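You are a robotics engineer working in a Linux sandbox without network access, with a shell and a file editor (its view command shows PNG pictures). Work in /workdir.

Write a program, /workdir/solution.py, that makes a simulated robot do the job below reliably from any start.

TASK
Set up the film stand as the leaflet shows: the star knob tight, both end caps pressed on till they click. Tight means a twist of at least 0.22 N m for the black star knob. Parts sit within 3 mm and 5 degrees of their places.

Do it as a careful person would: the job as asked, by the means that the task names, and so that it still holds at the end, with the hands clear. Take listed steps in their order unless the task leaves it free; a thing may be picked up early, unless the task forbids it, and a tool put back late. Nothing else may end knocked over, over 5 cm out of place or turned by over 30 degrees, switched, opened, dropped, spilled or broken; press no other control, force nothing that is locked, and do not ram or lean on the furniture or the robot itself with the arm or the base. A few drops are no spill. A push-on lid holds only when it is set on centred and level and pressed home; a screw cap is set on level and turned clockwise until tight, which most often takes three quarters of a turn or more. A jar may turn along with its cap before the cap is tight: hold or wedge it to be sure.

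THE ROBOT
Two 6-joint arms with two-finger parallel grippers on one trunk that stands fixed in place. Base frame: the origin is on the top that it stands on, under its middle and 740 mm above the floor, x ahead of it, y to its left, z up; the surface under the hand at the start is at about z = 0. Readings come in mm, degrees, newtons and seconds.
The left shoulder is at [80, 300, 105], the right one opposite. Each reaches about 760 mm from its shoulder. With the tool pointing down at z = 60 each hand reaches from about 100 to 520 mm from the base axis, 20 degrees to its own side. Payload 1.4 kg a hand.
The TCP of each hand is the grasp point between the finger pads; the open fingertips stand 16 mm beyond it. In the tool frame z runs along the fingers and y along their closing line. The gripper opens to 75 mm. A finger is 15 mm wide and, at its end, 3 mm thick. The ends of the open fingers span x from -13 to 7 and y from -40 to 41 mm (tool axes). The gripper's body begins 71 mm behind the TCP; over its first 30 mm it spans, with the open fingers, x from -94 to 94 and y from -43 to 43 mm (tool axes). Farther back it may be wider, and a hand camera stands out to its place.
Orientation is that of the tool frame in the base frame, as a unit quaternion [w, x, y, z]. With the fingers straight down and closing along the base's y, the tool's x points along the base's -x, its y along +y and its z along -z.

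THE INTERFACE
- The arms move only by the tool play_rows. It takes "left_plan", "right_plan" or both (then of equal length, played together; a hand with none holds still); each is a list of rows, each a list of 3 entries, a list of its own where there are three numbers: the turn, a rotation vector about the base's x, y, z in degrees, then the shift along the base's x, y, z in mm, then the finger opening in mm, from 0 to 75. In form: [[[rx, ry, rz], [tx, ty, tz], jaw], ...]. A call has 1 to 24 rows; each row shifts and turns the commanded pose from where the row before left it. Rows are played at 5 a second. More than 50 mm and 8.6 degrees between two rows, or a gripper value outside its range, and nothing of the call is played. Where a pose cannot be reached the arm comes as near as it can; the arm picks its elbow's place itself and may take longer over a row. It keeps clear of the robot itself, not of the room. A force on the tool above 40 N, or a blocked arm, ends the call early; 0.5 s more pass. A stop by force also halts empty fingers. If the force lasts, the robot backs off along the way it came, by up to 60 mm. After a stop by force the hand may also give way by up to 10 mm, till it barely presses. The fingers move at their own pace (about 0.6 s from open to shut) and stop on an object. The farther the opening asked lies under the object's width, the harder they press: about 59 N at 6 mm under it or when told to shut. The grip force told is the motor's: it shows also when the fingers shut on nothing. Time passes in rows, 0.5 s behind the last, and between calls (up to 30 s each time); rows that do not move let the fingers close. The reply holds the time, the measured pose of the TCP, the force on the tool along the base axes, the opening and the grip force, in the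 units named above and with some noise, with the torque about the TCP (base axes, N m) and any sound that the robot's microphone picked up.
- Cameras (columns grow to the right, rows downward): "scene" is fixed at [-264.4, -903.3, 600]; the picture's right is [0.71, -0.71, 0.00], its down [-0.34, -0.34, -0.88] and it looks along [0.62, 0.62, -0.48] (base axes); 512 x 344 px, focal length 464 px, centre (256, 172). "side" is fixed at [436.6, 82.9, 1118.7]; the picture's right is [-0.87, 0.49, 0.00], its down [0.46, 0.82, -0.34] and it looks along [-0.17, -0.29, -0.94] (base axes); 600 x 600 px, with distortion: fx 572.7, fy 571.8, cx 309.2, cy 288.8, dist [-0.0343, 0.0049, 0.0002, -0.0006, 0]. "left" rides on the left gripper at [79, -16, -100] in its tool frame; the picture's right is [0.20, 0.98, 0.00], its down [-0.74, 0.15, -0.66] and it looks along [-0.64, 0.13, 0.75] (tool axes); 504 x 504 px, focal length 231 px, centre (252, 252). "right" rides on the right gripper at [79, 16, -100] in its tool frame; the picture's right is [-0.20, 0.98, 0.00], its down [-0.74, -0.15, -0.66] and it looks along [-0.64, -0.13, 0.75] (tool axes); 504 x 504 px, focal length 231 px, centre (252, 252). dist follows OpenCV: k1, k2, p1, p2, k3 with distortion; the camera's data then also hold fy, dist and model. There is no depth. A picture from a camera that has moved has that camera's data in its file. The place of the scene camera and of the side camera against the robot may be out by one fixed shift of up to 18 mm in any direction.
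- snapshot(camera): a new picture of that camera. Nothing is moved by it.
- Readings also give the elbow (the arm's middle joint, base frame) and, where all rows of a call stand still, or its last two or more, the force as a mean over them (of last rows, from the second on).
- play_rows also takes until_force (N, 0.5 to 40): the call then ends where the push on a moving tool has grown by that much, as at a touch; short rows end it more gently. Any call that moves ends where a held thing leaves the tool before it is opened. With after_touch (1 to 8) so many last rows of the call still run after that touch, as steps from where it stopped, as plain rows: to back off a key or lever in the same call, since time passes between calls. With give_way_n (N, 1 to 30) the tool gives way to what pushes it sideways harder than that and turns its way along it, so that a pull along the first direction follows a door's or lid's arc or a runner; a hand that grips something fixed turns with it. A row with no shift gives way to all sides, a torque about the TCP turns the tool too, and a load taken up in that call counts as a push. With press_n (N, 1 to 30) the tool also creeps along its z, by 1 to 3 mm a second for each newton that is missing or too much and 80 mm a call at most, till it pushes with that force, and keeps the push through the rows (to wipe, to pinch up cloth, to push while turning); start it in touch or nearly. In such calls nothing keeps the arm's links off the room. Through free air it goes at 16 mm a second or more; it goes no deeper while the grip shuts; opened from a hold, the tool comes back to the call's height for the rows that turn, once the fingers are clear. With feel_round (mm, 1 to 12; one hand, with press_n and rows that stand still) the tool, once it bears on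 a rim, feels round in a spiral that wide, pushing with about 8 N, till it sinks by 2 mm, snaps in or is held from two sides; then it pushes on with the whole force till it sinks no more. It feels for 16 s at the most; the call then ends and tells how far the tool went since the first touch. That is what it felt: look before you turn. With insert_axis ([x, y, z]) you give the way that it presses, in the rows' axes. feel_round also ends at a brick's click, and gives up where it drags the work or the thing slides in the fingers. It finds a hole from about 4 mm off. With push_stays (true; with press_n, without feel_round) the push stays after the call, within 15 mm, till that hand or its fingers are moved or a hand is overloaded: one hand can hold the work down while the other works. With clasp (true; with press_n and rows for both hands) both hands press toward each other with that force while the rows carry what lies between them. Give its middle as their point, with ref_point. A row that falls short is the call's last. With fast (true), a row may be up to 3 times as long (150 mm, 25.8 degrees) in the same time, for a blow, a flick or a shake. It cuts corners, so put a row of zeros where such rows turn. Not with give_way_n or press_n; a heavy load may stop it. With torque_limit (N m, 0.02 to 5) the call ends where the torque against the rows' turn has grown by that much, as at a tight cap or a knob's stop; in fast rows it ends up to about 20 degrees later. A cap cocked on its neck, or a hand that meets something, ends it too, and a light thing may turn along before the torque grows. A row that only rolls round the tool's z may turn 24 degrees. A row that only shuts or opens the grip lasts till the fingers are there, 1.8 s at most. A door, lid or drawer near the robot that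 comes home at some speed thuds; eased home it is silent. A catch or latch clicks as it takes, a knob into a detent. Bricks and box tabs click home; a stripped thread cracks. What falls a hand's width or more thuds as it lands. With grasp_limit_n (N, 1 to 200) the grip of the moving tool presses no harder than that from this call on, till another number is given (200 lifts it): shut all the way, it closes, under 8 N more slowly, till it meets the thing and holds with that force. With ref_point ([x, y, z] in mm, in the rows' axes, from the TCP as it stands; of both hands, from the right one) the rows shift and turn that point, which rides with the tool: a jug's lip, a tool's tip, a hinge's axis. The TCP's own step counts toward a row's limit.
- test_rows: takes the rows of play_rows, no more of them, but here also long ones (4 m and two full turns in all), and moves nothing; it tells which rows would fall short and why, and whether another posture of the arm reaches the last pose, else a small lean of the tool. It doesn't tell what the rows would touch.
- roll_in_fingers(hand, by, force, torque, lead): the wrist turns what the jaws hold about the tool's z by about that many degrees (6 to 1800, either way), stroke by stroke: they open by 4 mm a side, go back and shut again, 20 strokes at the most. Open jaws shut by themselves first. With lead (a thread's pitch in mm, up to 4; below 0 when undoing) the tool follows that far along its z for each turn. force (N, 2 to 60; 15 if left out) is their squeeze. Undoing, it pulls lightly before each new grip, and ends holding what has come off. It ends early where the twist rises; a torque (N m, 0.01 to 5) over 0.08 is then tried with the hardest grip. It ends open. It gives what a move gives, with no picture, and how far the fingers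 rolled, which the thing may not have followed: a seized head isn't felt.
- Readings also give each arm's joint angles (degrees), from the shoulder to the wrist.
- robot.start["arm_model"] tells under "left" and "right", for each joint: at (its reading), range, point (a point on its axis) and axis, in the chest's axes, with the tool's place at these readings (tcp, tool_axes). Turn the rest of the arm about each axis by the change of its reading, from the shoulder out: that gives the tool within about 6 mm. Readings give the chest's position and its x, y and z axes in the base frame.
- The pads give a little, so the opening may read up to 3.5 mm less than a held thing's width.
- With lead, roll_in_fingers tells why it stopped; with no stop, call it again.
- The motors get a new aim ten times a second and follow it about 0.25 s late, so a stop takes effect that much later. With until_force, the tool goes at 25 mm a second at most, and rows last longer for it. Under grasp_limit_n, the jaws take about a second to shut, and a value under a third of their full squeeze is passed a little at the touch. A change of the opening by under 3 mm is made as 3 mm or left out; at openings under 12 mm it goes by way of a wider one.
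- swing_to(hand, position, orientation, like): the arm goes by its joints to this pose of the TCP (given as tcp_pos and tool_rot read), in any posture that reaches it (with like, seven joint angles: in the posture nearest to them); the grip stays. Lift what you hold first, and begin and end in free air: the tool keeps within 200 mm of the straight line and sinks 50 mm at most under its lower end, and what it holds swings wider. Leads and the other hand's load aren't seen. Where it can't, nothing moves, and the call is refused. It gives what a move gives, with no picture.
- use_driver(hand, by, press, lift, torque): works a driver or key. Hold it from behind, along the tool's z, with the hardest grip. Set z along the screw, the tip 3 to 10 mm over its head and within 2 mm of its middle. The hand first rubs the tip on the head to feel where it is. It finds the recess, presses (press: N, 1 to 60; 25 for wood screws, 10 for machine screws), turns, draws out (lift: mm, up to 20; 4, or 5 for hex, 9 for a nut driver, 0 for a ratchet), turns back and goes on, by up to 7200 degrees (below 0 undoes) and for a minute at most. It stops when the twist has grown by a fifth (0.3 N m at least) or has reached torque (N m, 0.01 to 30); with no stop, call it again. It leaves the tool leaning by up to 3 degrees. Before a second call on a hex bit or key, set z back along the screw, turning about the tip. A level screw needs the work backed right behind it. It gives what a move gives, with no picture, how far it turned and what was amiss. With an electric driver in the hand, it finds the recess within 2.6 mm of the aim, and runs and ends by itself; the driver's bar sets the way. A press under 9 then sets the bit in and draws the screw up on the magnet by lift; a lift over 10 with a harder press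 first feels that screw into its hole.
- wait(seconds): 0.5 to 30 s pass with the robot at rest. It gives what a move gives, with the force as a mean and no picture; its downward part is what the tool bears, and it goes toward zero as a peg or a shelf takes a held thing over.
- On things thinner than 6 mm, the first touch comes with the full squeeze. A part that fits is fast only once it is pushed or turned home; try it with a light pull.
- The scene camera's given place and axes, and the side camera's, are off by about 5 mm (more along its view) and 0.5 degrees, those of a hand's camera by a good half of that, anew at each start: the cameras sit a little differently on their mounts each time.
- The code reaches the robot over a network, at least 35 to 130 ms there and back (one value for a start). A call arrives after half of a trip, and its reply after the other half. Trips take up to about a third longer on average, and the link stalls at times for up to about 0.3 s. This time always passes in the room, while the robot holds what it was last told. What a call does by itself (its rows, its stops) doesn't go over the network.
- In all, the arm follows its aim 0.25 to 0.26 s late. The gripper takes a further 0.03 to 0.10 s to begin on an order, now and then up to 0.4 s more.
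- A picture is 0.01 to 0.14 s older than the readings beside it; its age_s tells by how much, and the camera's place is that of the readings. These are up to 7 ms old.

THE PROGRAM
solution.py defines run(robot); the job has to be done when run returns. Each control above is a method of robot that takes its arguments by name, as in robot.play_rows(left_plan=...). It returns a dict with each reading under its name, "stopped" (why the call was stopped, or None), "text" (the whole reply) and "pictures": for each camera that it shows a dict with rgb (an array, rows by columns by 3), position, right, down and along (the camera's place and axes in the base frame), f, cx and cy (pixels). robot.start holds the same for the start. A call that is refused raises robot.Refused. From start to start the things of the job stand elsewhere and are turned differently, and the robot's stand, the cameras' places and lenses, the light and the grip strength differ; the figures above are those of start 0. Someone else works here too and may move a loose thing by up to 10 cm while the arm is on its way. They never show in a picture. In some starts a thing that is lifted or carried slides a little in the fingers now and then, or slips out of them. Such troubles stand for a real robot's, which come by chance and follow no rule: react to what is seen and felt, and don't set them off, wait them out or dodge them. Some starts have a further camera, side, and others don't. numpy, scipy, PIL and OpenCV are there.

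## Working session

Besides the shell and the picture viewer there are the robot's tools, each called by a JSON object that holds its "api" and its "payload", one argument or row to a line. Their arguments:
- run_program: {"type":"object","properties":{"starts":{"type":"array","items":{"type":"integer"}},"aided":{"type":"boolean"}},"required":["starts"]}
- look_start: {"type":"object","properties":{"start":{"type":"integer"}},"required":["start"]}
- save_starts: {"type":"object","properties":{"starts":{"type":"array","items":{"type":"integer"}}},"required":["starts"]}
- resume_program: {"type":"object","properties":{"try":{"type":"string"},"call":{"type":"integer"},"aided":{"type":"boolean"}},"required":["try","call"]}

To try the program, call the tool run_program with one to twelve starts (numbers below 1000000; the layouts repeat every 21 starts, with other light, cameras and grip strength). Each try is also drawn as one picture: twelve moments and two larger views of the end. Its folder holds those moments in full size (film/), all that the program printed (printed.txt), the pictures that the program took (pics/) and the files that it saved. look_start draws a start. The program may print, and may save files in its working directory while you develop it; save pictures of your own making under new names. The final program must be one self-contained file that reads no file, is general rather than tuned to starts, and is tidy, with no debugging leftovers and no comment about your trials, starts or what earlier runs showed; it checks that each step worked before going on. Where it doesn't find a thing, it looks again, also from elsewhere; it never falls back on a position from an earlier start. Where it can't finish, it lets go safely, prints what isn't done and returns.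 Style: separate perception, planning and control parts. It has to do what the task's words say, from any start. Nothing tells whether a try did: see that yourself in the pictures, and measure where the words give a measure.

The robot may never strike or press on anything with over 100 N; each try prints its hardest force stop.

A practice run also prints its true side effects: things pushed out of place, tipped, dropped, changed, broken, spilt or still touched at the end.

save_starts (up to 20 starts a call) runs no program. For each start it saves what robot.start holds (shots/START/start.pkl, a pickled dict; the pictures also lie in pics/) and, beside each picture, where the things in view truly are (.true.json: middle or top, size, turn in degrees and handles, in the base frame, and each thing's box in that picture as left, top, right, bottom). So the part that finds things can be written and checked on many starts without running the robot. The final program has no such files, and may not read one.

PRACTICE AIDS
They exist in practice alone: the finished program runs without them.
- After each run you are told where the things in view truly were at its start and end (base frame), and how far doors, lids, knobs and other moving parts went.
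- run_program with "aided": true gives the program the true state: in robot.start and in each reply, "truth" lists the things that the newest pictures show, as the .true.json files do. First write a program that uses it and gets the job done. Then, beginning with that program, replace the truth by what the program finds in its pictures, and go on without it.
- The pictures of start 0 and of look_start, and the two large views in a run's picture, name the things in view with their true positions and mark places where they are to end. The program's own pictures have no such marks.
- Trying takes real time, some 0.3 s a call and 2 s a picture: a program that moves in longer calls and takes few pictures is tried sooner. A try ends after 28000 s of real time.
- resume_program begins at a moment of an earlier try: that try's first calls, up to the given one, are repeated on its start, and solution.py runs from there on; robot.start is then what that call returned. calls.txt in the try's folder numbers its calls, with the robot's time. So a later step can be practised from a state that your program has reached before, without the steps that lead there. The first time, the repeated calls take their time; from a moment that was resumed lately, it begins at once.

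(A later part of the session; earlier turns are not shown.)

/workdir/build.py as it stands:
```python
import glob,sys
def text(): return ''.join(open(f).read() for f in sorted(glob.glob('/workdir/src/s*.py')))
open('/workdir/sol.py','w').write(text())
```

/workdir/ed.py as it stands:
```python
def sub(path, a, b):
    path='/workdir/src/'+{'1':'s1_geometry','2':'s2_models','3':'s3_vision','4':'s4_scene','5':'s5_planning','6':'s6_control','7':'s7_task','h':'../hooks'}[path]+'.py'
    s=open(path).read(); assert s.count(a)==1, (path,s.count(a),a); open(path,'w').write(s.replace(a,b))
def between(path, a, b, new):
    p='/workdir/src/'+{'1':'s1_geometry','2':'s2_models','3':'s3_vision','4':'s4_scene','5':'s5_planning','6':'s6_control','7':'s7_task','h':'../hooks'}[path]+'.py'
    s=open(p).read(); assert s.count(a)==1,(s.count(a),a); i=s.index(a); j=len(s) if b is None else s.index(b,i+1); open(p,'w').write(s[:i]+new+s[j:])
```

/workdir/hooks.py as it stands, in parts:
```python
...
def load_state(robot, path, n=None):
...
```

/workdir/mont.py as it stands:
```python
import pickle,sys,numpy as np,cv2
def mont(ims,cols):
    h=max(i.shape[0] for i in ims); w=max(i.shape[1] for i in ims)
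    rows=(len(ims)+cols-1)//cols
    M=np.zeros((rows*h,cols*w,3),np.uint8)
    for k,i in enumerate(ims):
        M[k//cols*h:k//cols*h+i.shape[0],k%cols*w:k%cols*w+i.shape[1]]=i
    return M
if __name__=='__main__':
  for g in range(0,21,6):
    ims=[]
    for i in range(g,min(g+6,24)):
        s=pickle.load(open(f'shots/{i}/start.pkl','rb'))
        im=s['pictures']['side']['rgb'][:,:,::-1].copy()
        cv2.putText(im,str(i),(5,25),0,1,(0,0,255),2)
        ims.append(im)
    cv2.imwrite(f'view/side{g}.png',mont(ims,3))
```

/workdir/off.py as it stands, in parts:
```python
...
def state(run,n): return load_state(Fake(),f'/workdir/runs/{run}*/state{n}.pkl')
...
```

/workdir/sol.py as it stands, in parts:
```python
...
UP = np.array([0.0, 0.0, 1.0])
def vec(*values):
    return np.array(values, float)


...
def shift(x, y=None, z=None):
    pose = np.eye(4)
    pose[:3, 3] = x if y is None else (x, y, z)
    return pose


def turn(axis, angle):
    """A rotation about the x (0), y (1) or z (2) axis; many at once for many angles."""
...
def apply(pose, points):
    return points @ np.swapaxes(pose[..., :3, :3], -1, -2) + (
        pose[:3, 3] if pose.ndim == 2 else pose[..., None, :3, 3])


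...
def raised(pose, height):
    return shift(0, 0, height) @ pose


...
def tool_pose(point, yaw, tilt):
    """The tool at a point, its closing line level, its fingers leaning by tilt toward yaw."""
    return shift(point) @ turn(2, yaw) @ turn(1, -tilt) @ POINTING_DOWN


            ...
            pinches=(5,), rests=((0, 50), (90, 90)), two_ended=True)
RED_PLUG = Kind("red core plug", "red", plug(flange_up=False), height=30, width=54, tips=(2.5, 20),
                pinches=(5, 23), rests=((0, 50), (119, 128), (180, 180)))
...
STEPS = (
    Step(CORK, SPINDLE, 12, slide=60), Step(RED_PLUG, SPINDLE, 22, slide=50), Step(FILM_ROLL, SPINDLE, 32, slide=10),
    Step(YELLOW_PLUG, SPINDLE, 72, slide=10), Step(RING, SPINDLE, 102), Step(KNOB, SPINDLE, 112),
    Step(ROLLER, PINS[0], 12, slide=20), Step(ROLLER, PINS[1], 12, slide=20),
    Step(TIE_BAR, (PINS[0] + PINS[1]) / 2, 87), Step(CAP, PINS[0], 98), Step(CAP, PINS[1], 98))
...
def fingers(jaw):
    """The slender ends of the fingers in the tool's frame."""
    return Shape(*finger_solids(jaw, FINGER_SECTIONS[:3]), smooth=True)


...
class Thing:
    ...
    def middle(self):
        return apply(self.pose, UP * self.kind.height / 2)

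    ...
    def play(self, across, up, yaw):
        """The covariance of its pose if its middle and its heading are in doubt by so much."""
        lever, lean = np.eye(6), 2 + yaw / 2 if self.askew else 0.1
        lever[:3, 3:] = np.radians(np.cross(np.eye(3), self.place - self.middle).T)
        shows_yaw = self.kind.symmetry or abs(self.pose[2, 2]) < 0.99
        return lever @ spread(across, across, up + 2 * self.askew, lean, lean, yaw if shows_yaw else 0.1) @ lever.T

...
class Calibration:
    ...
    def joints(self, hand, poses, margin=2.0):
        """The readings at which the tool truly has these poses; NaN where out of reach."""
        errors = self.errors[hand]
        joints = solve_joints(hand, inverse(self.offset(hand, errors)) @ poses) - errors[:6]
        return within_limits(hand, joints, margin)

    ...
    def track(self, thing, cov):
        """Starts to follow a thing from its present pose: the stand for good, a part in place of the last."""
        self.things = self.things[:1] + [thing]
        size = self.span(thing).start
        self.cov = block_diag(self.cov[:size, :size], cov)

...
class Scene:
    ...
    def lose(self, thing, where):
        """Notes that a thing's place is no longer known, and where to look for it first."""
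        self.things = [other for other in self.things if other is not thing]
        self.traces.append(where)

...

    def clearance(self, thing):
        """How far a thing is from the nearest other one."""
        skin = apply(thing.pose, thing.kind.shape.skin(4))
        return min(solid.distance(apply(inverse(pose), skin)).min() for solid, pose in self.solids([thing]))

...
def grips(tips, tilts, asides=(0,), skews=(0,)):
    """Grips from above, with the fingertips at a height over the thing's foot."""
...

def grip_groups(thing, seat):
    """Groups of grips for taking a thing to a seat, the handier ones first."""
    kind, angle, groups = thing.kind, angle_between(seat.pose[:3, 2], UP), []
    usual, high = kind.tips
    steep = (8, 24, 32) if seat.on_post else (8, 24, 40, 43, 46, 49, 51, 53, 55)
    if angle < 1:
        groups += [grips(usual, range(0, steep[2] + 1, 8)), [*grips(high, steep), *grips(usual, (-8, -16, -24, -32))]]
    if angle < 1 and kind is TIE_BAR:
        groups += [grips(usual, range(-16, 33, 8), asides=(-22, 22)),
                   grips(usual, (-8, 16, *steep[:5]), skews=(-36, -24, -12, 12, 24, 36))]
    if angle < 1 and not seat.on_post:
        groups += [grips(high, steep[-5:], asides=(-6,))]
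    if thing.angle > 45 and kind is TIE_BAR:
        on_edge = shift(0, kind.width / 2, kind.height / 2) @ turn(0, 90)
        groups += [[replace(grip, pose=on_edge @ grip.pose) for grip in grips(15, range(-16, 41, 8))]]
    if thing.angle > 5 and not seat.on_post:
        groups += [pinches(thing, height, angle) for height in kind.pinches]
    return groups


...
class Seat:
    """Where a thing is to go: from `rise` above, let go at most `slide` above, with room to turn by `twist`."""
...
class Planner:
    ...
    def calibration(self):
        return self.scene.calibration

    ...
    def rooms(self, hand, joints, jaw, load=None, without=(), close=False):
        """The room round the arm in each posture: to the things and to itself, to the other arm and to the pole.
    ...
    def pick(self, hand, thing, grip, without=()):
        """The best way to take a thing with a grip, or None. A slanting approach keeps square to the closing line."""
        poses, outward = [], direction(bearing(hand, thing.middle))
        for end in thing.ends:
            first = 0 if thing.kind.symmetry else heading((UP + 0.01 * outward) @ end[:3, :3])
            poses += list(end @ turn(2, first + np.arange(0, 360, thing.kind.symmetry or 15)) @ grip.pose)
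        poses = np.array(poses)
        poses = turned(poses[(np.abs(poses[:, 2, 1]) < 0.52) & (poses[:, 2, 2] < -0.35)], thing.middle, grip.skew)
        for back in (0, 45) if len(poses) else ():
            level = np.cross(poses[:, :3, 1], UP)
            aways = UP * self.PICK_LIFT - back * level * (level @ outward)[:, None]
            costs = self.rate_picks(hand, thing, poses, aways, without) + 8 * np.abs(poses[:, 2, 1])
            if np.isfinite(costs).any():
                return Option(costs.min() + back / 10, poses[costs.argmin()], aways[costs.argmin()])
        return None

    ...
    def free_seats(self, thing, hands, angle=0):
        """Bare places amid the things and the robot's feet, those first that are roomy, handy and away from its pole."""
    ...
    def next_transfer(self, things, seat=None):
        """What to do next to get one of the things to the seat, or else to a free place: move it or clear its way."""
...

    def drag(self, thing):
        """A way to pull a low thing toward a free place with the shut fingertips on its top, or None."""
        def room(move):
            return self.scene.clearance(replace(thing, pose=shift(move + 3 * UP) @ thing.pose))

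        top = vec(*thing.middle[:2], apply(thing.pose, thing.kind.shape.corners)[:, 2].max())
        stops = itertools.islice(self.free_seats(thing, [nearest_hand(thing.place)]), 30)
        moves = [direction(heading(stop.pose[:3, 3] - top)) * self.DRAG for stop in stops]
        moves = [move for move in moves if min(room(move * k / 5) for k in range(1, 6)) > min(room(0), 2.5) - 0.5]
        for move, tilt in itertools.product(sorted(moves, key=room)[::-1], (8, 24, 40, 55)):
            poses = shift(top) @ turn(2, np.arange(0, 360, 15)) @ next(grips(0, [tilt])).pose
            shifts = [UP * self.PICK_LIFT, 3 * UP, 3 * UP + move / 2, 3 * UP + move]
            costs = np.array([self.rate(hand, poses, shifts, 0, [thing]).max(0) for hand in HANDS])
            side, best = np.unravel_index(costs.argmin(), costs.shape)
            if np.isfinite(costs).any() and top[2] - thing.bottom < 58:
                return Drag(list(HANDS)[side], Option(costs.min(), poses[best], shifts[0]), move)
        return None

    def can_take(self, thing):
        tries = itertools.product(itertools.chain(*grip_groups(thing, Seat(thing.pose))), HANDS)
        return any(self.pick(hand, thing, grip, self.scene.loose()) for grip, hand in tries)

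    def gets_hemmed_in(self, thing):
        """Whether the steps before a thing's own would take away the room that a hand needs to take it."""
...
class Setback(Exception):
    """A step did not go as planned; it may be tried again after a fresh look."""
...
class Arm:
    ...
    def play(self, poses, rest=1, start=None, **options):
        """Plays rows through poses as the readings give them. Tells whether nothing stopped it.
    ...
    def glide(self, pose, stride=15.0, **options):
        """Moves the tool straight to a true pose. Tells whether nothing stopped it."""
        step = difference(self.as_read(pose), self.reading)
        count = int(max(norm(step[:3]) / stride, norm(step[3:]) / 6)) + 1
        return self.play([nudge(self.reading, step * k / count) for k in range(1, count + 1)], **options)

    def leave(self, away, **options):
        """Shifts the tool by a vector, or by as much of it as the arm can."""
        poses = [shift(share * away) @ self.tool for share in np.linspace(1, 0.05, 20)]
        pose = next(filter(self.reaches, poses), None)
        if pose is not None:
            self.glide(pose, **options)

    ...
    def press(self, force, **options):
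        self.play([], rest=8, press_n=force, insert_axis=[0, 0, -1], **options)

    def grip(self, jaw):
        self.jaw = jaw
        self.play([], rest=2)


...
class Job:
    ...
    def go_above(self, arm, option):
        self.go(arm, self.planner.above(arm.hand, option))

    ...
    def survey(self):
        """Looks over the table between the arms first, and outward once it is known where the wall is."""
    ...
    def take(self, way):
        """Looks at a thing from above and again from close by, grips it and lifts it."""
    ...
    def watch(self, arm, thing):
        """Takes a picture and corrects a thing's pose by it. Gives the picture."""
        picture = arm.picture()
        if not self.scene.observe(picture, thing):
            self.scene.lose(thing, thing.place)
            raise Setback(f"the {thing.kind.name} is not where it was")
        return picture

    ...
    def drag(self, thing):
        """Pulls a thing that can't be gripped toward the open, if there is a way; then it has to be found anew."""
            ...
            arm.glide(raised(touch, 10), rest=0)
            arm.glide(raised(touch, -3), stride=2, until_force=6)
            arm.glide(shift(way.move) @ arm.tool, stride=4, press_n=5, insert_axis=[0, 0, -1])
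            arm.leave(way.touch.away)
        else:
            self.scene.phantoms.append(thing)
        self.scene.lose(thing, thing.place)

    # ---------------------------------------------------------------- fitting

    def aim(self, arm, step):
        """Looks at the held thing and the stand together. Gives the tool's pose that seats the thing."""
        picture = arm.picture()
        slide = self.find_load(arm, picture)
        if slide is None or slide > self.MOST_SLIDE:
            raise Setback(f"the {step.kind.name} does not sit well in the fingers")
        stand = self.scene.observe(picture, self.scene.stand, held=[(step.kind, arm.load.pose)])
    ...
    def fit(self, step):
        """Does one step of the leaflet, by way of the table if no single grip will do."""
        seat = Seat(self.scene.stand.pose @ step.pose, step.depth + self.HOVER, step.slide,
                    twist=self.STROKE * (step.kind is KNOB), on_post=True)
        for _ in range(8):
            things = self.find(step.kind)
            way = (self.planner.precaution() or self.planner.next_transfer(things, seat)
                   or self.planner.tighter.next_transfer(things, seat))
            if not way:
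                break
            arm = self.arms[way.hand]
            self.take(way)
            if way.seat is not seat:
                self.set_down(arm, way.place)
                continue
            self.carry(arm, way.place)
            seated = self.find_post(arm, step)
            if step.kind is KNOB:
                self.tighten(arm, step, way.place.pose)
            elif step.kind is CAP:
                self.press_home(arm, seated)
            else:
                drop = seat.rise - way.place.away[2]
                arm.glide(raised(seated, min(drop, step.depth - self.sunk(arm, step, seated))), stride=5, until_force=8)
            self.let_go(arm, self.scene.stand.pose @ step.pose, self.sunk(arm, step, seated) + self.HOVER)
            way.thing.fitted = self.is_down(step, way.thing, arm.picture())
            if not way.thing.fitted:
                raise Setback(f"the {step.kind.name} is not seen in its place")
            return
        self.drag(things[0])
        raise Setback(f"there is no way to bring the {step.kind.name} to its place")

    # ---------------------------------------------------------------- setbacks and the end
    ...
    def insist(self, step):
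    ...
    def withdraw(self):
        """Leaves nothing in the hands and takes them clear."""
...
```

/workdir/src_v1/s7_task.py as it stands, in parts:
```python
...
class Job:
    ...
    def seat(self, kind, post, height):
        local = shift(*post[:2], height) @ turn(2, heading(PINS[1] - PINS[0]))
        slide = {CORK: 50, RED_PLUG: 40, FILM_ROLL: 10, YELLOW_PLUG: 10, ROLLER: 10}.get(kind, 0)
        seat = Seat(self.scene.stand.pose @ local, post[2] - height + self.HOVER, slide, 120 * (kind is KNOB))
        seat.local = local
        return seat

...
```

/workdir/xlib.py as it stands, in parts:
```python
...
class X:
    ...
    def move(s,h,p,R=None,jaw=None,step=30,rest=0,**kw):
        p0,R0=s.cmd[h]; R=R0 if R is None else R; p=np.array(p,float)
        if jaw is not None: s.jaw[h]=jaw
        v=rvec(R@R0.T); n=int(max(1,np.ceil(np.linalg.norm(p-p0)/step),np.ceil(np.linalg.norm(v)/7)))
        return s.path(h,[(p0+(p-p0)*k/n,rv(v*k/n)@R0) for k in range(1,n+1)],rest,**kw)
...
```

```bash
cd /workdir && cp -r src src_v4 && cat > e20.py <<'EOF'
from ed import *
sub('5','''    if angle < 1 and not seat.on_post:
        groups += [grips(high, steep[-5:], asides=(-6,))]
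''','')
sub('5','''def grip_groups(thing, seat):''','''def touches():
    """Poses of the shut hand with its fingertips on the origin. To lean far, it rolls its camera to the side."""
    for tilt, roll in ((8, 0), (24, 0), (40, 0), (55, 0), (60, 90), (60, -90), (68, 90), (68, -90)):
        pose = tool_pose(np.zeros(3), 0, tilt) @ turn(2, roll)
        tips = apply(pose, fingers(0).corners[fingers(0).corners[:, 2] > 15])
        yield shift(-tips[tips[:, 2] < tips[:, 2].min() + 0.1].mean(0)) @ pose


def grip_groups(thing, seat):''')
sub('5','''        for move, tilt in itertools.product(sorted(moves, key=room)[::-1], (8, 24, 40, 55)):
            poses = shift(top) @ turn(2, np.arange(0, 360, 15)) @ next(grips(0, [tilt])).pose
''','''        for move, touch in itertools.product(sorted(moves, key=room)[::-1], touches()):
            poses = shift(top) @ turn(2, np.arange(0, 360, 15)) @ touch
''')
between('7','    def drag(self, thing):','    # ---------------------------------------------------------------- fitting','''    def drag(self, thing):
        """Pulls a thing that can't be gripped where it is toward the open."""
        way, planned = self.planner.drag(thing), thing.middle
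        if not way:
            self.scene.phantoms.append(thing)
            self.scene.lose(thing, thing.place)
            raise Setback(f"there is no way to bring the {thing.kind.name} to its place")
        arm = self.arms[way.hand]
        self.go_above(arm, way.touch)
        self.calibration.track(thing, thing.play(6, 1, 4))
        self.watch(arm, thing)
        arm.grip(0.0)
        touch = shift(thing.middle - planned) @ way.touch.pose
        arm.glide(raised(touch, 10), rest=0)
        arm.glide(raised(touch, -3), stride=2, until_force=6)
        start = arm.tool
        arm.glide(shift(way.move) @ start, stride=4, press_n=5, insert_axis=[0, 0, -1])
        thing.pose = shift(*(arm.tool - start)[:2, 3], 0) @ thing.pose
        arm.leave(way.touch.away)
        self.calibration.track(thing, thing.play(10, 1, 15))
        self.watch(arm, thing)

''')
sub('7','''            if not way:
                break
            arm = self.arms[way.hand]
            self.take(way)''','''            if not way:
                self.drag(things[0])
                continue
            arm = self.arms[way.hand]
            self.take(way)''')
sub('7','''        self.drag(things[0])
        raise Setback(f"there is no way to bring the {step.kind.name} to its place")
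''','''        raise Setback(f"the {step.kind.name} gets no nearer to its place")
''')
EOF
python e20.py && python build.py && cat > t58.py <<'EOF'
from off import *
import time
J,_=state('046_start166',87); S=J.scene; P=J.planner
t=next(t for t in S.things if t.kind is RED_PLUG); base=t.pose.copy()
step=STEPS[1]; seat=Seat(S.stand.pose@step.pose, step.depth+11, step.slide, on_post=True)
for dx in (-20,-12,-8,-4,0,10,30,52,70,90):
    t.pose=shift(dx,0,0)@base; t0=time.process_time()
    print('dx',dx); w=P.next_transfer([t],seat); t1=time.process_time()
    if w: print('  elbow', J.calibration.joints(w.hand,w.pick.pose).round())
    d=P.drag(t); print('  cpu',round(t1-t0,1),round(time.process_time()-t1,1), d and J.calibration.joints(d.hand,d.touch.pose).round())
EOF
python -W ignore t58.py
```

```text
dx -20
[87 0s] PLAN red core plug [734.24 280.73   0.  ] left tilt 53 cost 20.9 lift 30/30 back 0 skew 0 from 0deg/tool 53 PARK [390. 340.   0.] at 0deg
  elbow [-2. 59. 51. 16. -0.  3.]
[87 0s] PLAN drag red core plug [734. 281.  15.] None
  cpu 5.9 0.6 None
dx -12
[87 0s] PLAN red core plug [742.24 280.73   0.  ] left tilt 51 cost 24.7 lift 30/30 back 45 skew 0 from 0deg/tool 51 PARK [390. 340.   0.] at 0deg
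  elbow [-2. 65. 38. 26. -0.  3.]
[87 0s] PLAN drag red core plug [742. 281.  15.] None
  cpu 6.1 0.5 None
dx -8
[87 0s] PLAN red core plug [746.24 280.73   0.  ] left tilt 53 cost 25.3 lift 30/30 back 45 skew 0 from 0deg/tool 53 PARK [390. 340.   0.] at 0deg
  elbow [-2. 64. 42. 21. -0.  3.]
[87 0s] PLAN drag red core plug [746. 281.  15.] None
  cpu 6.1 0.5 None
dx -4
[87 0s] PLAN red core plug [750.24 280.73   0.  ] left tilt 53 cost 25.6 lift 30/30 back 45 skew 0 from 0deg/tool 53 PARK [390. 340.   0.] at 0deg
  elbow [-2. 66. 38. 23. -0.  3.]
[87 0s] PLAN drag red core plug [750. 281.  15.] None
  cpu 5.9 0.5 None
dx 0
[87 0s] PLAN None
[87 0s] PLAN drag red core plug [754. 281.  15.] None
  cpu 73.4 0.6 None
dx 10
[87 0s] PLAN None
[87 0s] PLAN drag red core plug [764. 281.  15.] None
  cpu 72.6 1.0 None
dx 30
[87 0s] PLAN None
[87 0s] PLAN drag red core plug [784. 281.  15.] None
  cpu 103.2 0.9 None
dx 52
[87 0s] PLAN None
[87 0s] PLAN drag red core plug [806. 281.  15.] None
  cpu 101.7 0.9 None
dx 70
[87 0s] PLAN None
[87 0s] PLAN drag red core plug [824. 281.  15.] None
  cpu 99.8 0.8 None
dx 90
[87 0s] PLAN None
[87 0s] PLAN drag red core plug [844. 281.  15.] None
  cpu 94.1 0.5 None
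```

```bash
cd /workdir && cat > t59.py <<'EOF'
from off import *
J,_=state('046_start166',87); S=J.scene; P=J.planner
t=next(t for t in S.things if t.kind is RED_PLUG); base=t.pose.copy()
for dx in (-20,0,30,52,70):
  t.pose=shift(dx,0,0)@base
  top=vec(*t.middle[:2],30); print('dx',dx)
  for touch in touches():
    pose=shift(top)@touch
    js=[J.calibration.joints('left',shift(s)@pose,margin=-50) for s in (UP*50,UP*30-vec(30,0,0),UP*3,UP*3-vec(50,0,0))]
    print([ (j[1:4].round().tolist(), P.rooms('left',j[None],0,without=[t],close=True).round().ravel()[0]) if np.isfinite(j).all() else None for j in js])
print([s.pose[:3,3] for s in itertools.islice(P.free_seats(t,['left']),30)])
EOF
python -W ignore t59.py | sed 's/np.float64//g; s/\.0//g'
```

```text
dx -20
[None, None, None, None]
[None, None, None, None]
[None, None, None, ([58, 41, 40], (50))]
[([56, 44, 24], (50)), ([47, 66, 12], (50)), ([57, 54, 14], (50)), ([43, 79, 3], (35))]
[([47, 74, -1], (46)), ([42, 87, -10], (41)), ([51, 78, -9], (24)), ([41, 96, -18], (14))]
[([46, 75, -2], (50)), ([42, 89, -11], (50)), ([51, 79, -10], (24)), ([41, 97, -18], (6))]
[([46, 83, -18], (41)), ([43, 95, -26], (12)), ([52, 85, -25], (18)), ([43, 103, -33], (-3))]
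[([46, 84, -18], (50)), ([42, 96, -27], (11)), ([51, 87, -26], (-3)), ([42, 104, -34], (-16))]
dx 0
[None, None, None, None]
[None, None, None, None]
[None, None, None, None]
[None, ([53, 55, 17], (50)), ([65, 38, 22], (50)), ([48, 70, 7], (50))]
[([52, 64, 3], (35)), ([46, 80, -6], (43)), ([56, 69, -5], (13)), ([45, 89, -14], (22))]
[([51, 66, 2], (50)), ([46, 81, -7], (50)), ([55, 70, -6], (24)), ([44, 90, -15], (7))]
[([51, 75, -14], (31)), ([46, 88, -23], (21)), ([56, 77, -21], (9)), ([46, 96, -30], (3))]
[([50, 76, -15], (50)), ([46, 89, -23], (11)), ([55, 79, -22], (7)), ([46, 97, -31], (-10))]
dx 30
[None, None, None, None]
[None, None, None, None]
[None, None, None, None]
[None, ([67, 28, 30], (50)), None, ([57, 54, 14], (50))]
[([62, 46, 12], (17)), ([54, 67, -0], (25)), ([65, 52, 3], (1)), ([51, 78, -9], (24))]
[([61, 48, 11], (48)), ([53, 68, -1], (50)), ([64, 54, 2], (26)), ([51, 79, -10], (24))]
[([58, 60, -7], (13)), ([53, 76, -17], (21)), ([63, 63, -14], (-4)), ([52, 85, -25], (18))]
[([58, 62, -8], (46)), ([52, 78, -18], (24)), ([62, 65, -15], (10)), ([51, 87, -26], (-3))]
dx 52
[None, None, None, None]
[None, None, None, None]
[None, None, None, None]
[None, None, None, ([66, 36, 23], (50))]
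[None, ([60, 54, 5], (12)), ([75, 31, 14], (-2)), ([56, 68, -4], (11))]
[([76, 19, 25], (35)), ([59, 56, 4], (43)), ([73, 35, 12], (13)), ([56, 69, -5], (24))]
[([66, 46, 0], (5)), ([58, 66, -12], (9)), ([69, 50, -7], (-6)), ([56, 76, -21], (8))]
[([65, 48, -1], (33)), ([57, 68, -13], (41)), ([68, 52, -8], (11)), ([55, 78, -22], (9))]
dx 70
[None, None, None, None]
[None, None, None, None]
[None, None, None, None]
[None, None, None, None]
[None, ([67, 40, 12], (8)), None, ([61, 58, 0], (1))]
[None, ([66, 43, 11], (33)), None, ([61, 60, -1], (32))]
[([77, 23, 11], (7)), ([63, 56, -7], (3)), ([78, 32, 1], (-1)), ([60, 68, -17], (-3))]
[([74, 29, 8], (23)), ([62, 58, -8], (31)), ([76, 36, -0], (2)), ([59, 70, -18], (10))]
[array([390., 400.,   0.]), array([450., 400.,   0.]), array([390., 340.,   0.]), array([550., 400.,   0.]), array([330., 380.,   0.]), array([210.,  40.,   0.]), array([590., 280.,   0.]), array([270., 380.,   0.]), array([590., 360.,   0.]), array([270., 220.,   0.]), array([630., 320.,   0.]), array([ 330., -100.,    0.]), array([210., 380.,   0.]), array([170.,   0.,   0.]), array([230., 260.,   0.]), array([590., 220.,   0.]), array([230., 320.,   0.]), array([530., 260.,   0.]), array([ 170., -120.,    0.]), array([ 290., -140.,    0.]), array([550., 320.,   0.]), array([650., 260.,   0.]), array([210., 200.,   0.]), array([ 230., -280.,    0.]), array([130., -80.,   0.]), array([670., 360.,   0.]), array([ 290., -260.,    0.]), array([610., 420.,   0.]), array([690., 300.,   0.]), array([ 170., -260.,    0.])]
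```

```bash
cd /workdir && cat > e21.py <<'EOF'
from ed import *
sub('4','''    def clearance(self, thing):
        """How far a thing is from the nearest other one."""
        skin = apply(thing.pose, thing.kind.shape.skin(4))
''','''    def clearance(self, thing, move=0):
        """How far a thing is from the nearest other one, or would be after a move."""
        skin = apply(thing.pose, thing.kind.shape.skin(4)) + move
''')
sub('5','''            return self.scene.clearance(replace(thing, pose=shift(move + 3 * UP) @ thing.pose))
''','''            return self.scene.clearance(thing, move + 3 * UP)
''')
sub('5','''            shifts = [UP * self.PICK_LIFT, 3 * UP, 3 * UP + move / 2, 3 * UP + move]
''','''            shifts = [35 * UP + move / 2, 3 * UP, 3 * UP + move / 2, 3 * UP + move]
''')
sub('5','''            if np.isfinite(costs).any() and top[2] - thing.bottom < 58:''','''            if np.isfinite(costs).any():''')
sub('5','''        moves = [move for move in moves if min(room(move * k / 5) for k in range(1, 6)) > min(room(0), 2.5) - 0.5]
''','''        moves = [move for move in moves if top[2] - thing.bottom < 58
                 and min(room(move * k / 5) for k in range(1, 6)) > min(room(0), 2.5) - 0.5]
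''')
sub('5','''itertools.product(sorted(moves, key=room)[::-1], touches()):''','''itertools.product(sorted(moves, key=lambda move: -min(room(move), 30)), touches()):''')
EOF
python e21.py; python build.py; sed -i 's/w=P.next_transfer(\[t\],seat)/w=None/' t58.py; python -W ignore t58.py
```

```text
dx -20
[87 0s] PLAN drag red core plug [734. 281.  15.] ('left', array([-47.,  16.,   0.]), 55)
  cpu 0.0 0.6 [-2. 57. 54. 13.  2.  4.]
dx -12
[87 0s] PLAN drag red core plug [742. 281.  15.] ('left', array([-47.,  16.,   0.]), 55)
  cpu 0.0 0.6 [-2. 60. 49. 16.  2.  4.]
dx -8
[87 0s] PLAN drag red core plug [746. 281.  15.] ('left', array([-47.,  16.,   0.]), 55)
  cpu 0.0 0.6 [-2. 61. 46. 17.  2.  4.]
dx -4
[87 0s] PLAN drag red core plug [750. 281.  15.] ('left', array([-47.,  16.,   0.]), 55)
  cpu 0.0 0.6 [-2. 63. 43. 19.  2.  4.]
dx 0
[87 0s] PLAN drag red core plug [754. 281.  15.] ('left', array([-48.,  16.,   0.]), 55)
  cpu 0.0 0.6 [-2. 65. 39. 21.  2.  4.]
dx 10
[87 0s] PLAN drag red core plug [764. 281.  15.] ('left', array([-48.,  15.,   0.]), 60)
  cpu 0.0 0.6 [ -2.  56.  68.  -5. -11. -94.]
dx 30
[87 0s] PLAN drag red core plug [784. 281.  15.] ('left', array([-48.,  14.,   0.]), 60)
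  cpu 0.0 0.6 [ -2.  62.  58.   1. -11. -94.]
dx 52
[87 0s] PLAN drag red core plug [806. 281.  15.] ('left', array([-48.,  14.,   0.]), 60)
  cpu 0.0 0.6 [ -2.  70.  42.   9. -11. -94.]
dx 70
[87 0s] PLAN drag red core plug [824. 281.  15.] ('left', array([-48.,  13.,   0.]), 68)
  cpu 0.0 0.6 [ -2.  73.  42.  -3. -12. -92.]
dx 90
[87 0s] PLAN drag red core plug [844. 281.  15.] None
  cpu 0.0 1.3 None
```

```bash
cd /workdir && ls runs/046_start166/state* && cat > x2.py <<'EOF'

def run(robot):
    n = 87 if robot.start['time_s'] < 150 else 109
    J, _ = load_state(robot, f'/workdir/runs/046_start166/state{n}.pkl'); _R['v'] = 1
    J.scene.traces.clear()
    J.insist(STEPS[1]); J.withdraw()
EOF
bash mk.sh x2.py; cat mk.sh
```

```text
runs/046_start166/state107.pkl
runs/046_start166/state109.pkl
runs/046_start166/state111.pkl
runs/046_start166/state113.pkl
runs/046_start166/state115.pkl
runs/046_start166/state143.pkl
runs/046_start166/state153.pkl
runs/046_start166/state52.pkl
runs/046_start166/state60.pkl
runs/046_start166/state74.pkl
runs/046_start166/state87.pkl
runs/046_start166/state96.pkl
runs/046_start166/state98.pkl
cd /workdir; python build.py; cat sol.py $1 hooks.py > solution.py; python -c "import solution"
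```

{"api": "resume_program", "payload": {
  "try": "046_start166",
  "call": 87
}}

```text
start 166: the program ran to its end; ended at 245 s after 46 calls; force stops 0; side effects: none; picture: runs/047_start166/film.png
truly, at the start (base frame, mm): cork brake disc middle [499.0, 417.0, 5.0], turned 60.0 degrees; red core plug middle [751.0, 280.0, 15.0], turned 161.0 degrees; black film roll middle [515.0, 148.0, 30.0], turned -128.0 degrees; yellow core plug middle [674.0, 458.0, 15.0], turned -119.0 degrees; steel pressure ring middle [315.0, 296.0, 5.0], turned 43.0 degrees; white guide roller middle [403.0, 205.0, 50.0], turned -168.0 degrees; white guide roller middle [436.0, 55.0, 38.0], turned 135.0 degrees; tie bar middle [354.0, -167.0, 5.0], turned -143.0 degrees; black star knob middle [223.0, -186.0, 12.0], turned -170.0 degrees; green end cap middle [230.0, 132.0, 8.0], turned 3.0 degrees; green end cap middle [139.0, 76.0, 8.0], turned 113.0 degrees; roller holder middle [272.0, -39.0, 20.0], turned -135.0 degrees; leaflet middle [598.0, -8.0, 133.0], turned -138.0 degrees
truly, at the end (base frame, mm): cork brake disc middle [438.0, 198.0, 17.0], turned 26.0 degrees; red core plug middle [439.0, 198.0, 37.0], turned 127.0 degrees; black film roll middle [515.0, 148.0, 30.0], turned -128.0 degrees; yellow core plug middle [674.0, 458.0, 15.0], turned -119.0 degrees; steel pressure ring middle [315.0, 296.0, 5.0], turned 43.0 degrees; white guide roller middle [489.0, 319.0, 38.0], turned -149.0 degrees; white guide roller middle [436.0, 55.0, 38.0], turned 135.0 degrees; tie bar middle [354.0, -167.0, 5.0], turned -143.0 degrees; black star knob middle [223.0, -186.0, 12.0], turned -170.0 degrees; green end cap middle [230.0, 132.0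, 8.0], turned 3.0 degrees; green end cap middle [139.0, 76.0, 8.0], turned 113.0 degrees; roller holder middle [272.0, -39.0, 20.0], turned -135.0 degrees
```

{"api": "resume_program", "payload": {
  "try": "046_start166",
  "call": 109
}}

```text
start 166: the program ran to its end; ended at 286 s after 41 calls; force stops 0; side effects: none; picture: runs/048_start166/film.png
truly, at the start (base frame, mm): cork brake disc middle [499.0, 417.0, 5.0], turned 60.0 degrees; red core plug middle [751.0, 280.0, 15.0], turned 161.0 degrees; black film roll middle [515.0, 148.0, 30.0], turned -128.0 degrees; yellow core plug middle [674.0, 458.0, 15.0], turned -119.0 degrees; steel pressure ring middle [315.0, 296.0, 5.0], turned 43.0 degrees; white guide roller middle [403.0, 205.0, 50.0], turned -168.0 degrees; white guide roller middle [436.0, 55.0, 38.0], turned 135.0 degrees; tie bar middle [354.0, -167.0, 5.0], turned -143.0 degrees; black star knob middle [223.0, -186.0, 12.0], turned -170.0 degrees; green end cap middle [230.0, 132.0, 8.0], turned 3.0 degrees; green end cap middle [139.0, 76.0, 8.0], turned 113.0 degrees; roller holder middle [272.0, -39.0, 20.0], turned -135.0 degrees; leaflet middle [598.0, -8.0, 133.0], turned -138.0 degrees
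truly, at the end (base frame, mm): cork brake disc middle [438.0, 198.0, 17.0], turned 26.0 degrees; red core plug middle [803.0, 284.0, 15.0], turned 60.0 degrees; black film roll middle [515.0, 148.0, 30.0], turned -128.0 degrees; yellow core plug middle [674.0, 458.0, 15.0], turned -119.0 degrees; steel pressure ring middle [315.0, 296.0, 5.0], turned 43.0 degrees; white guide roller middle [489.0, 319.0, 38.0], turned -149.0 degrees; white guide roller middle [436.0, 55.0, 38.0], turned 135.0 degrees; tie bar middle [354.0, -167.0, 5.0], turned -143.0 degrees; black star knob middle [223.0, -186.0, 12.0], turned -170.0 degrees; green end cap middle [230.0, 132.0, 8.0], turned 3.0 degrees; green end cap middle [139.0, 76.0, 8.0], turned 113.0 degrees; roller holder middle [272.0, -39.0, 20.0], turned -135.0 degrees; leaflet middle [598.0, -8.0, 133.0], turned -138.0 degrees
ep.kind)
  File "solution.py", line 1979, in find
    raise Stuck(f"the {kind.name} was not found")
<run_path>.Stuck: the red core plug was not found
```

```bash
cd /workdir && sed -n 1,32p runs/047_start166/log.txt | cut -c1-230; echo; sed -n 1,12p runs/048_start166/log.txt | cut -c1-200
```

```text
[87 0s] PLAN None
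[87 0s] PLAN None
[87 0s] PLAN drag red core plug [754. 281.  15.] ('left', array([-48.,  16.,   0.]), 55)
[88 180s]    l 14 [282.9  89.9 -77.1] {} [719.5, 287.3, 76.4] F [6.3, -0.5, 1.1] M [-0.01, 0.04, 0.04] w 74.8 []
[89 180s] obs red core plug s0.88 sh1.00 [753.7 283.3   2.4] [753.4 283.3   1.2]
[90 182s]    l 2 [0 0 0] {} [720.4, 287.4, 79.0] F [1.5, 0.6, 0.3] M [-0.03, 0.01, -0.02] w 0.0 []
[90 182s] grip 0.0
[91 183s]    l 5 [ 22.9  -6.3 -22.2] {} [742.9, 280.0, 60.2] F [-5.0, 0.3, -0.9] M [-0.01, 0.03, -0.01] w 0.0 []
[92 185s] ODD l 10 [  0.2   1.1 -16.4] {'until_force': 6} [743.2, 280.4, 53.4] F [-6.1, 0.2, 0.2] M [0.01, -0.02, 0.01] w 0.0 ["stopped in row 5 (left hand): the force on the tool changed by as much as was asked; the commanded pos
[93 188s]    l 15 [-48.4  15.7  -0.1] {'press_n': 5} [711.2, 294.2, 42.1] F [5.2, -1.1, 4.6] M [0.04, -0.01, 0.04] w 0.0 []
[94 190s]    l 4 [-23.8   7.8  34.9] {} [672.4, 303.5, 53.7] F [3.2, -0.2, 0.1] M [0.03, -0.01, 0.06] w 0.0 []
[95 190s] obs red core plug s0.77 sh1.00 [694.1 302.    1.5] [694.  302.    0.9]
[95 190s] PLAN red core plug [693.99 301.97   0.93] left tilt 40 cost 20.6 lift 30/30 back 43 skew 0 from 0deg/tool 40 PARK [390. 340.   0.] at 0deg
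[96 195s]    l 5 [-28.2 -16.6  16.7] {} [643.8, 286.9, 73.3] F [-5.1, 0.5, -0.6] M [0.0, -0.06, -0.01] w 71.6 []
[97 195s] obs red core plug s0.93 sh1.00 [692.7 299.8   0.4] [692.7 299.8   0.4]
[98 197s]    l 4 [ 26.    4.9 -35.4] {} [666.9, 290.9, 37.2] F [-7.9, -0.1, -1.5] M [0.01, 0.0, -0.01] w 71.6 []
[99 197s] obs red core plug s0.90 sh1.00 [692.5 302.8   0.1] [692.7 301.2   0.1]
[100 199s]    l 7 [ 18.1   7.  -17.4] {'until_force': 12} [688.7, 298.6, 20.6] F [-6.5, 0.2, -0.3] M [0.0, -0.05, 0.03] w 71.6 []
[101 200s]    l 2 [0 0 0] {} [687.6, 298.9, 19.5] F [3.2, -0.1, 2.1] M [0.0, 0.02, 0.01] w 52.7 []
[101 200s] grip 52.7
[102 202s]    l 7 [-42.2 -11.7  49.7] {} [642.1, 287.0, 63.6] F [5.9, -0.5, 0.4] M [-0.03, 0.05, -0.02] w 52.7 []
[103 202s] load red core plug s0.81 sh0.93 shift [-0.6  0.1 -1.5  0.  -0.   0. ] at [ 80.06 265.73  45.34]
[103 202s] STATE taken red core plug
[104 207s]    l 16 [-261.9   51.2  -15.1] {} [380.7, 340.0, 53.9] F [-0.7, -1.3, 2.0] M [0.0, 0.04, 0.03] w 52.4 []
[105 207s] load red core plug s0.87 sh0.95 shift [-0.6  0.1 -1.5 -0.  -0.1  0. ] at [-140.14  118.34   36.32]
[106 208s]    l 2 [ -0.7  -1.8 -28.2] {} [380.2, 338.0, 23.7] F [1.7, -1.4, 0.9] M [0.02, 0.07, 0.04] w 52.4 []
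[107 210s]    l 3 [-0.3  0.3 -7.9] {'until_force': 8} [383.2, 338.3, 18.2] F [0.0, -1.2, 4.3] M [0.02, 0.15, 0.02] w 52.4 []
[108 212s]    l 2 [0 0 0] {} [383.4, 338.1, 18.7] F [0.0, 0.4, 0.4] M [0.0, -0.01, -0.03] w 70.5 []
[109 213s]    l 5 [ 0.5 -0.1 49.6] {} [382.9, 338.1, 65.4] F [0.2, -0.1, -1.3] M [0.03, -0.04, 0.01] w 70.5 []
[109 213s] PLAN red core plug [390.03 339.72   0.  ] left tilt 16 cost 6.9 lift 80/115 back 0 skew 0 from 0deg/tool 16
[110 216s]    l 5 [3.1 0.4 3.4] {} [387.0, 338.1, 70.3] F [-2.3, -1.0, -0.3] M [0.0, -0.03, 0.0] w 70.5 []
[111 216s] obs red core plug s0.94 sh1.00 [387.9 338.9   0.3] [388.  338.9   0.3]

[110 198s]    l 15 [-286.2   41.9   32.3] {} [246.7, 299.5, 282.2] F [1.0, -0.6, 2.4] M [-0.01, 0.0, 0.07] w 70.7 []
[111 203s]    r 21 [ 62.6 268.8 -22.7] {} [306.9, -31.3, 257.6] F [-0.4, -1.4, -2.2] M [-0.01, 0.01, -0.02] w 9.7 []
[112 203s] look right [ 54.  -0.  80.  75.  -0. 107.]
[112 203s] parts 11 ['red core plug']
[113 209s]    r 24 [-288.7  204.4   -4.3] {} [19.5, 174.0, 253.2] F [1.0, 0.1, -0.5] M [0.03, 0.0, 0.02] w 9.7 []
[114 210s]    r 1 [0. 0. 0.] {} [19.1, 174.2, 253.7] F [0.2, -1.8, -1.5] M [0.03, -0.01, 0.05] w 9.7 []
[115 210s] look right [  90.   21.   59.   71.    0. -107.]
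[115 210s] parts 11 ['red core plug']
[116 212s]    r 6 [141.3 -41.8 -18.2] {} [160.3, 133.7, 236.7] F [-0.3, -1.8, -0.5] M [0.03, -0.01, -0.03] w 9.7 []
[117 212s] look right [ 72.  20.  60.  70.   0. -60.]
[117 212s] parts 11 ['red core plug']
[118 215s]    r 8 [ -11.  -245.9   54.9] {} [150.3, -111.3, 291.6] F [0.4, 0.9, 1.2] M [0.02, -0.04, 0.03] w 9.7 []
```

```bash
cd /workdir && cat > x2.py <<'EOF'

def run(robot):
    J, _ = load_state(robot, f'/workdir/runs/046_start166/state107.pkl'); _R['v'] = 1
    J.insist(STEPS[1]); J.withdraw()
EOF
bash mk.sh x2.py
```

```text
(no output)
```

{"api": "resume_program", "payload": {
  "try": "046_start166",
  "call": 107
}}

```text
start 166: the program ran to its end; ended at 378 s after 74 calls; force stops 0; side effects: none; picture: runs/049_start166/film.png
truly, at the start (base frame, mm): cork brake disc middle [499.0, 417.0, 5.0], turned 60.0 degrees; red core plug middle [751.0, 280.0, 15.0], turned 161.0 degrees; black film roll middle [515.0, 148.0, 30.0], turned -128.0 degrees; yellow core plug middle [674.0, 458.0, 15.0], turned -119.0 degrees; steel pressure ring middle [315.0, 296.0, 5.0], turned 43.0 degrees; white guide roller middle [403.0, 205.0, 50.0], turned -168.0 degrees; white guide roller middle [436.0, 55.0, 38.0], turned 135.0 degrees; tie bar middle [354.0, -167.0, 5.0], turned -143.0 degrees; black star knob middle [223.0, -186.0, 12.0], turned -170.0 degrees; green end cap middle [230.0, 132.0, 8.0], turned 3.0 degrees; green end cap middle [139.0, 76.0, 8.0], turned 113.0 degrees; roller holder middle [272.0, -39.0, 20.0], turned -135.0 degrees; leaflet middle [598.0, -8.0, 133.0], turned -138.0 degrees
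truly, at the end (base frame, mm): cork brake disc middle [438.0, 198.0, 17.0], turned 26.0 degrees; red core plug middle [438.0, 198.0, 37.0], turned 58.0 degrees; black film roll middle [515.0, 148.0, 30.0], turned -128.0 degrees; yellow core plug middle [674.0, 458.0, 15.0], turned -119.0 degrees; steel pressure ring middle [315.0, 296.0, 5.0], turned 43.0 degrees; white guide roller middle [489.0, 319.0, 38.0], turned -149.0 degrees; white guide roller middle [436.0, 55.0, 38.0], turned 135.0 degrees; tie bar middle [354.0, -167.0, 5.0], turned -143.0 degrees; black star knob middle [223.0, -186.0, 12.0], turned -170.0 degrees; green end cap middle [230.0, 132.0, 8.0], turned 3.0 degrees; green end cap middle [139.0, 76.0, 8.0], turned 113.0 degrees; roller holder middle [272.0, -39.0, 20.0], turned -135.0 degrees
Setback: the fingers did not get the red core plug.
```

```bash
cd /workdir && sed -n 1,42p runs/049_start166/log.txt | cut -c1-200
```

```text
[108 195s]    l 15 [-164.6  -21.6  126.7] {} [532.9, 257.3, 248.3] F [1.2, -0.9, 0.0] M [0.05, -0.02, -0.02] w 70.7 []
[109 195s] look left [  0.  20.  62.  68.  -1. 107.]
[109 195s] parts 12 [] | red core plug [806. 286.  15.] a0 q0.79 
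[109 195s] STATE inspect
[109 195s] STATE inspected
[109 195s] PLAN None
[109 195s] PLAN None
[109 195s] PLAN drag red core plug [806. 286.  15.] ('left', array([-48.,  13.,   0.]), 60)
[110 230s]    l 24 [ 207.1   41.  -134.9] {} [738.7, 299.3, 116.5] F [-3.0, -0.1, 0.0] M [-0.02, 0.05, 0.06] w 70.7 []
[111 232s]    l 6 [ 27.1  -4.  -37.5] {} [765.9, 294.7, 78.1] F [-4.7, -0.2, 1.0] M [0.01, 0.01, 0.01] w 70.7 []
[112 232s] obs red core plug s0.93 sh0.95 [806.5 284.    1.2] [806.4 284.    0.5]
[113 234s]    l 2 [0 0 0] {} [767.0, 295.2, 80.1] F [-1.0, 0.3, -0.6] M [0.02, 0.01, 0.06] w 0.0 []
[113 234s] grip 0.0
[114 235s]    l 5 [ 25.2  -9.7 -28.4] {} [792.2, 284.4, 53.6] F [2.4, -0.1, 0.3] M [0.02, 0.02, 0.0] w 0.0 []
[115 236s] ODD l 9 [ -0.1   1.1 -14.9] {'until_force': 6} [792.0, 284.1, 49.6] F [3.8, 0.0, 0.3] M [0.03, 0.03, 0.02] w 0.0 ["stopped in row 2 (left hand): the force on the tool changed by as much as 
[116 240s]    l 14 [-49.1  13.5  -0.1] {'press_n': 5} [744.5, 296.9, 12.0] F [-1.5, -0.1, 1.6] M [0.0, -0.05, 0.07] w 0.0 []
[117 241s]    l 4 [-24.3   6.7  34.8] {} [718.5, 304.1, 42.5] F [4.4, 0.3, -0.8] M [0.0, -0.03, 0.04] w 0.0 []
[118 241s] obs red core plug s0.96 sh1.00 [803.9 288.4   1.7] [803.7 288.3   0.9]
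[118 241s] PLAN None
[118 241s] PLAN None
[118 241s] PLAN drag red core plug [804. 288.  16.] ('left', array([-48.,  13.,   0.]), 60)
[119 273s]    l 6 [47.4 -8.3 34.9] {} [766.6, 295.4, 80.8] F [-5.9, 0.5, -1.2] M [0.05, -0.03, -0.03] w 0.0 []
[120 273s] obs red core plug s0.92 sh1.00 [802.4 285.9   1.2] [802.4 286.    0.9]
[121 274s]    l 2 [0 0 0] {} [766.7, 295.4, 80.8] F [-5.9, -0.1, 0.3] M [-0.01, -0.03, 0.0] w 0.0 []
[121 274s] grip 0.0
[122 275s]    l 4 [ 22.4  -8.9 -28.3] {} [787.8, 286.4, 51.9] F [-9.4, 0.0, -0.3] M [0.03, -0.05, 0.0] w 0.0 []
[123 277s]    l 8 [  1.3   0.1 -12.4] {'until_force': 6} [790.5, 285.9, 42.4] F [0.7, 0.7, 2.1] M [-0.03, 0.02, -0.05] w 0.0 []
[124 281s]    l 14 [-49.1  13.3  -0.2] {'press_n': 5} [755.0, 297.0, 37.3] F [3.8, -1.0, 6.1] M [-0.05, -0.02, 0.0] w 0.0 []
[125 282s]    l 4 [-24.4   6.6  34.8] {} [718.0, 306.6, 42.5] F [3.7, -0.7, -0.9] M [0.01, -0.08, -0.02] w 0.0 []
[126 282s] obs red core plug s0.91 sh0.85 [743.9 303.4   1.1] [743.9 303.4   0.8]
[126 282s] PLAN red core plug [743.91 303.38   0.76] left tilt 51 cost 25.0 lift 30/30 back 45 skew 0 from 0deg/tool 51 PARK [390. 340.   0.] at 0deg
[127 290s]    l 15 [-28.3 -11.7  45. ] {} [686.9, 293.8, 81.6] F [6.6, 0.0, 0.6] M [-0.02, 0.0, -0.02] w 71.3 []
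[128 290s] obs red core plug s0.93 sh1.00 [720.  285.8   1.3] [719.9 285.9   1. ]
[129 292s]    l 4 [  6.  -15.  -25.9] {} [691.6, 279.7, 57.7] F [-2.9, 0.0, -0.5] M [-0.01, 0.04, -0.03] w 71.3 []
[130 292s] obs red core plug s0.87 sh1.00 [719.8 286.3  -0.2] [719.9 286.1   0.3]
[131 294s]    l 7 [ 17.5   0.7 -20.5] {'until_force': 12} [711.8, 279.2, 39.9] F [-5.8, -0.4, -0.3] M [-0.02, -0.03, -0.05] w 71.3 []
[132 296s] ODD l 2 [0 0 0] {} [716.6, 280.5, 46.7] F [-0.2, -0.3, 0.8] M [0.01, -0.02, -0.03] w 0.0 ['stopped in row 2 (left hand): the held thing left the tool; the commanded pose is now the measured
[132 296s] grip 0.0
[133 297s]    l 2 [0 0 0] {} [715.0, 280.4, 42.8] F [3.4, -0.1, 0.1] M [-0.01, 0.03, 0.02] w 71.0 []
[134 299s]    l 6 [-45.1  -4.   49.6] {} [669.9, 274.8, 91.6] F [4.4, 0.1, 0.2] M [-0.01, 0.0, -0.02] w 71.0 []
[134 299s] LOSE red core plug [719.9  286.08   0.33]
[134 299s] SETBACK the fingers did not get the red core plug
```

```bash
cd /workdir && sed -n 43,62p runs/049_start166/log.txt | cut -c1-200; cat > e22.py <<'EOF'
from ed import *
sub('2','height=30, width=54, tips=(2.5, 20),','height=30, width=54, tips=(2.5, 14),')
sub('7','''        touch = shift(thing.middle - planned) @ way.touch.pose
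        arm.glide(raised(touch, 10), rest=0)
        arm.glide(raised(touch, -3), stride=2, until_force=6)
        start = arm.tool
        arm.glide(shift(way.move) @ start, stride=4, press_n=5, insert_axis=[0, 0, -1])
        thing.pose = shift(*(arm.tool - start)[:2, 3], 0) @ thing.pose
        arm.leave(way.touch.away)
''','''        for height in (14, 5):
            arm.glide(shift(thing.middle - planned + height * UP) @ way.touch.pose)
        arm.press(5)
        start = arm.tool
        arm.glide(shift(way.move) @ start, stride=4, press_n=5, insert_axis=[0, 0, -1])
        for _ in range(2):
            arm.leave(UP * 25)
        thing.pose = shift(*(arm.tool - start)[:2, 3], 0) @ thing.pose
''')
EOF
python e22.py; cat > x2.py <<'EOF'

def run(robot):
    J = Job(robot); J.survey(); _R['v'] = 1
    J.insist(STEPS[0]); J.insist(STEPS[1]); J.withdraw()
EOF
bash mk.sh x2.py
```

```text
[135 301s]    l 4 [ 0.2 -0.  40. ] {'until_force': 15} [672.0, 275.9, 133.0] F [-0.3, 0.0, -1.0] M [0.0, -0.01, -0.05] w 71.0 []
[135 301s] STATE recovered
[136 305s]    l 14 [-138.9  -17.7  120.3] {} [532.3, 259.5, 253.2] F [4.4, -0.4, 2.7] M [0.05, -0.01, 0.02] w 71.0 []
[137 305s] look left [  0.  20.  59.  71.  -0. 108.]
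[137 305s] parts 12 [] | red core plug [708. 282.  15.] a0 q0.80 
[137 305s] STATE inspect
[138 308s]    l 8 [ 176.7   20.5 -134.8] {} [708.2, 278.1, 120.8] F [-6.3, 0.1, -1.0] M [0.03, 0.02, 0.05] w 71.0 []
[139 308s] look left [  3.  55.  39.  45.  -3. 100.]
[140 314s]    l 24 [-59.2  13.2   5.9] {} [648.9, 291.3, 126.5] F [6.4, -0.4, 2.4] M [-0.02, 0.1, -0.02] w 71.0 []
[141 316s]    l 9 [ 56.9 -11.5 -11. ] {} [706.1, 279.9, 116.9] F [-2.2, 0.4, -0.4] M [-0.04, 0.01, -0.01] w 71.0 []
[142 316s] look left [ -6.  56.  38.  45.   3. -94.]
[142 316s] parts 12 [] | red core plug [708. 282.  15.] a0 q0.84  | again
[142 316s] STATE inspected
[142 316s] PLAN red core plug [707.64 282.03   0.  ] left tilt 46 cost 18.3 lift 30/30 back 0 skew 0 from 0deg/tool 46 PARK [390. 340.   0.] at 0deg
[143 328s]    l 21 [ -7.6  -2.4 -29.4] {} [697.9, 277.5, 86.7] F [1.6, -0.2, 0.7] M [0.03, 0.04, -0.01] w 71.0 []
[144 328s] obs red core plug s0.88 sh1.00 [707.5 283.3  -0.1] [707.4 283.3  -0.3]
[145 330s]    l 5 [  0.    1.4 -31.6] {} [696.0, 278.6, 50.6] F [5.8, 0.1, -0.7] M [0.03, 0.02, 0.02] w 71.0 []
[146 330s] obs red core plug s0.83 sh1.00 [708.  283.5   1.2] [707.6 283.4   0.1]
[147 332s]    l 4 [  2.    0.4 -13. ] {'until_force': 12} [699.8, 280.1, 42.0] F [1.2, -0.7, 0.3] M [0.06, 0.02, 0.0] w 71.0 []
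[148 333s]    l 2 [0 0 0] {} [701.2, 280.0, 42.6] F [-3.3, -0.2, -0.1] M [0.03, -0.03, -0.02] w 31.3 []
```

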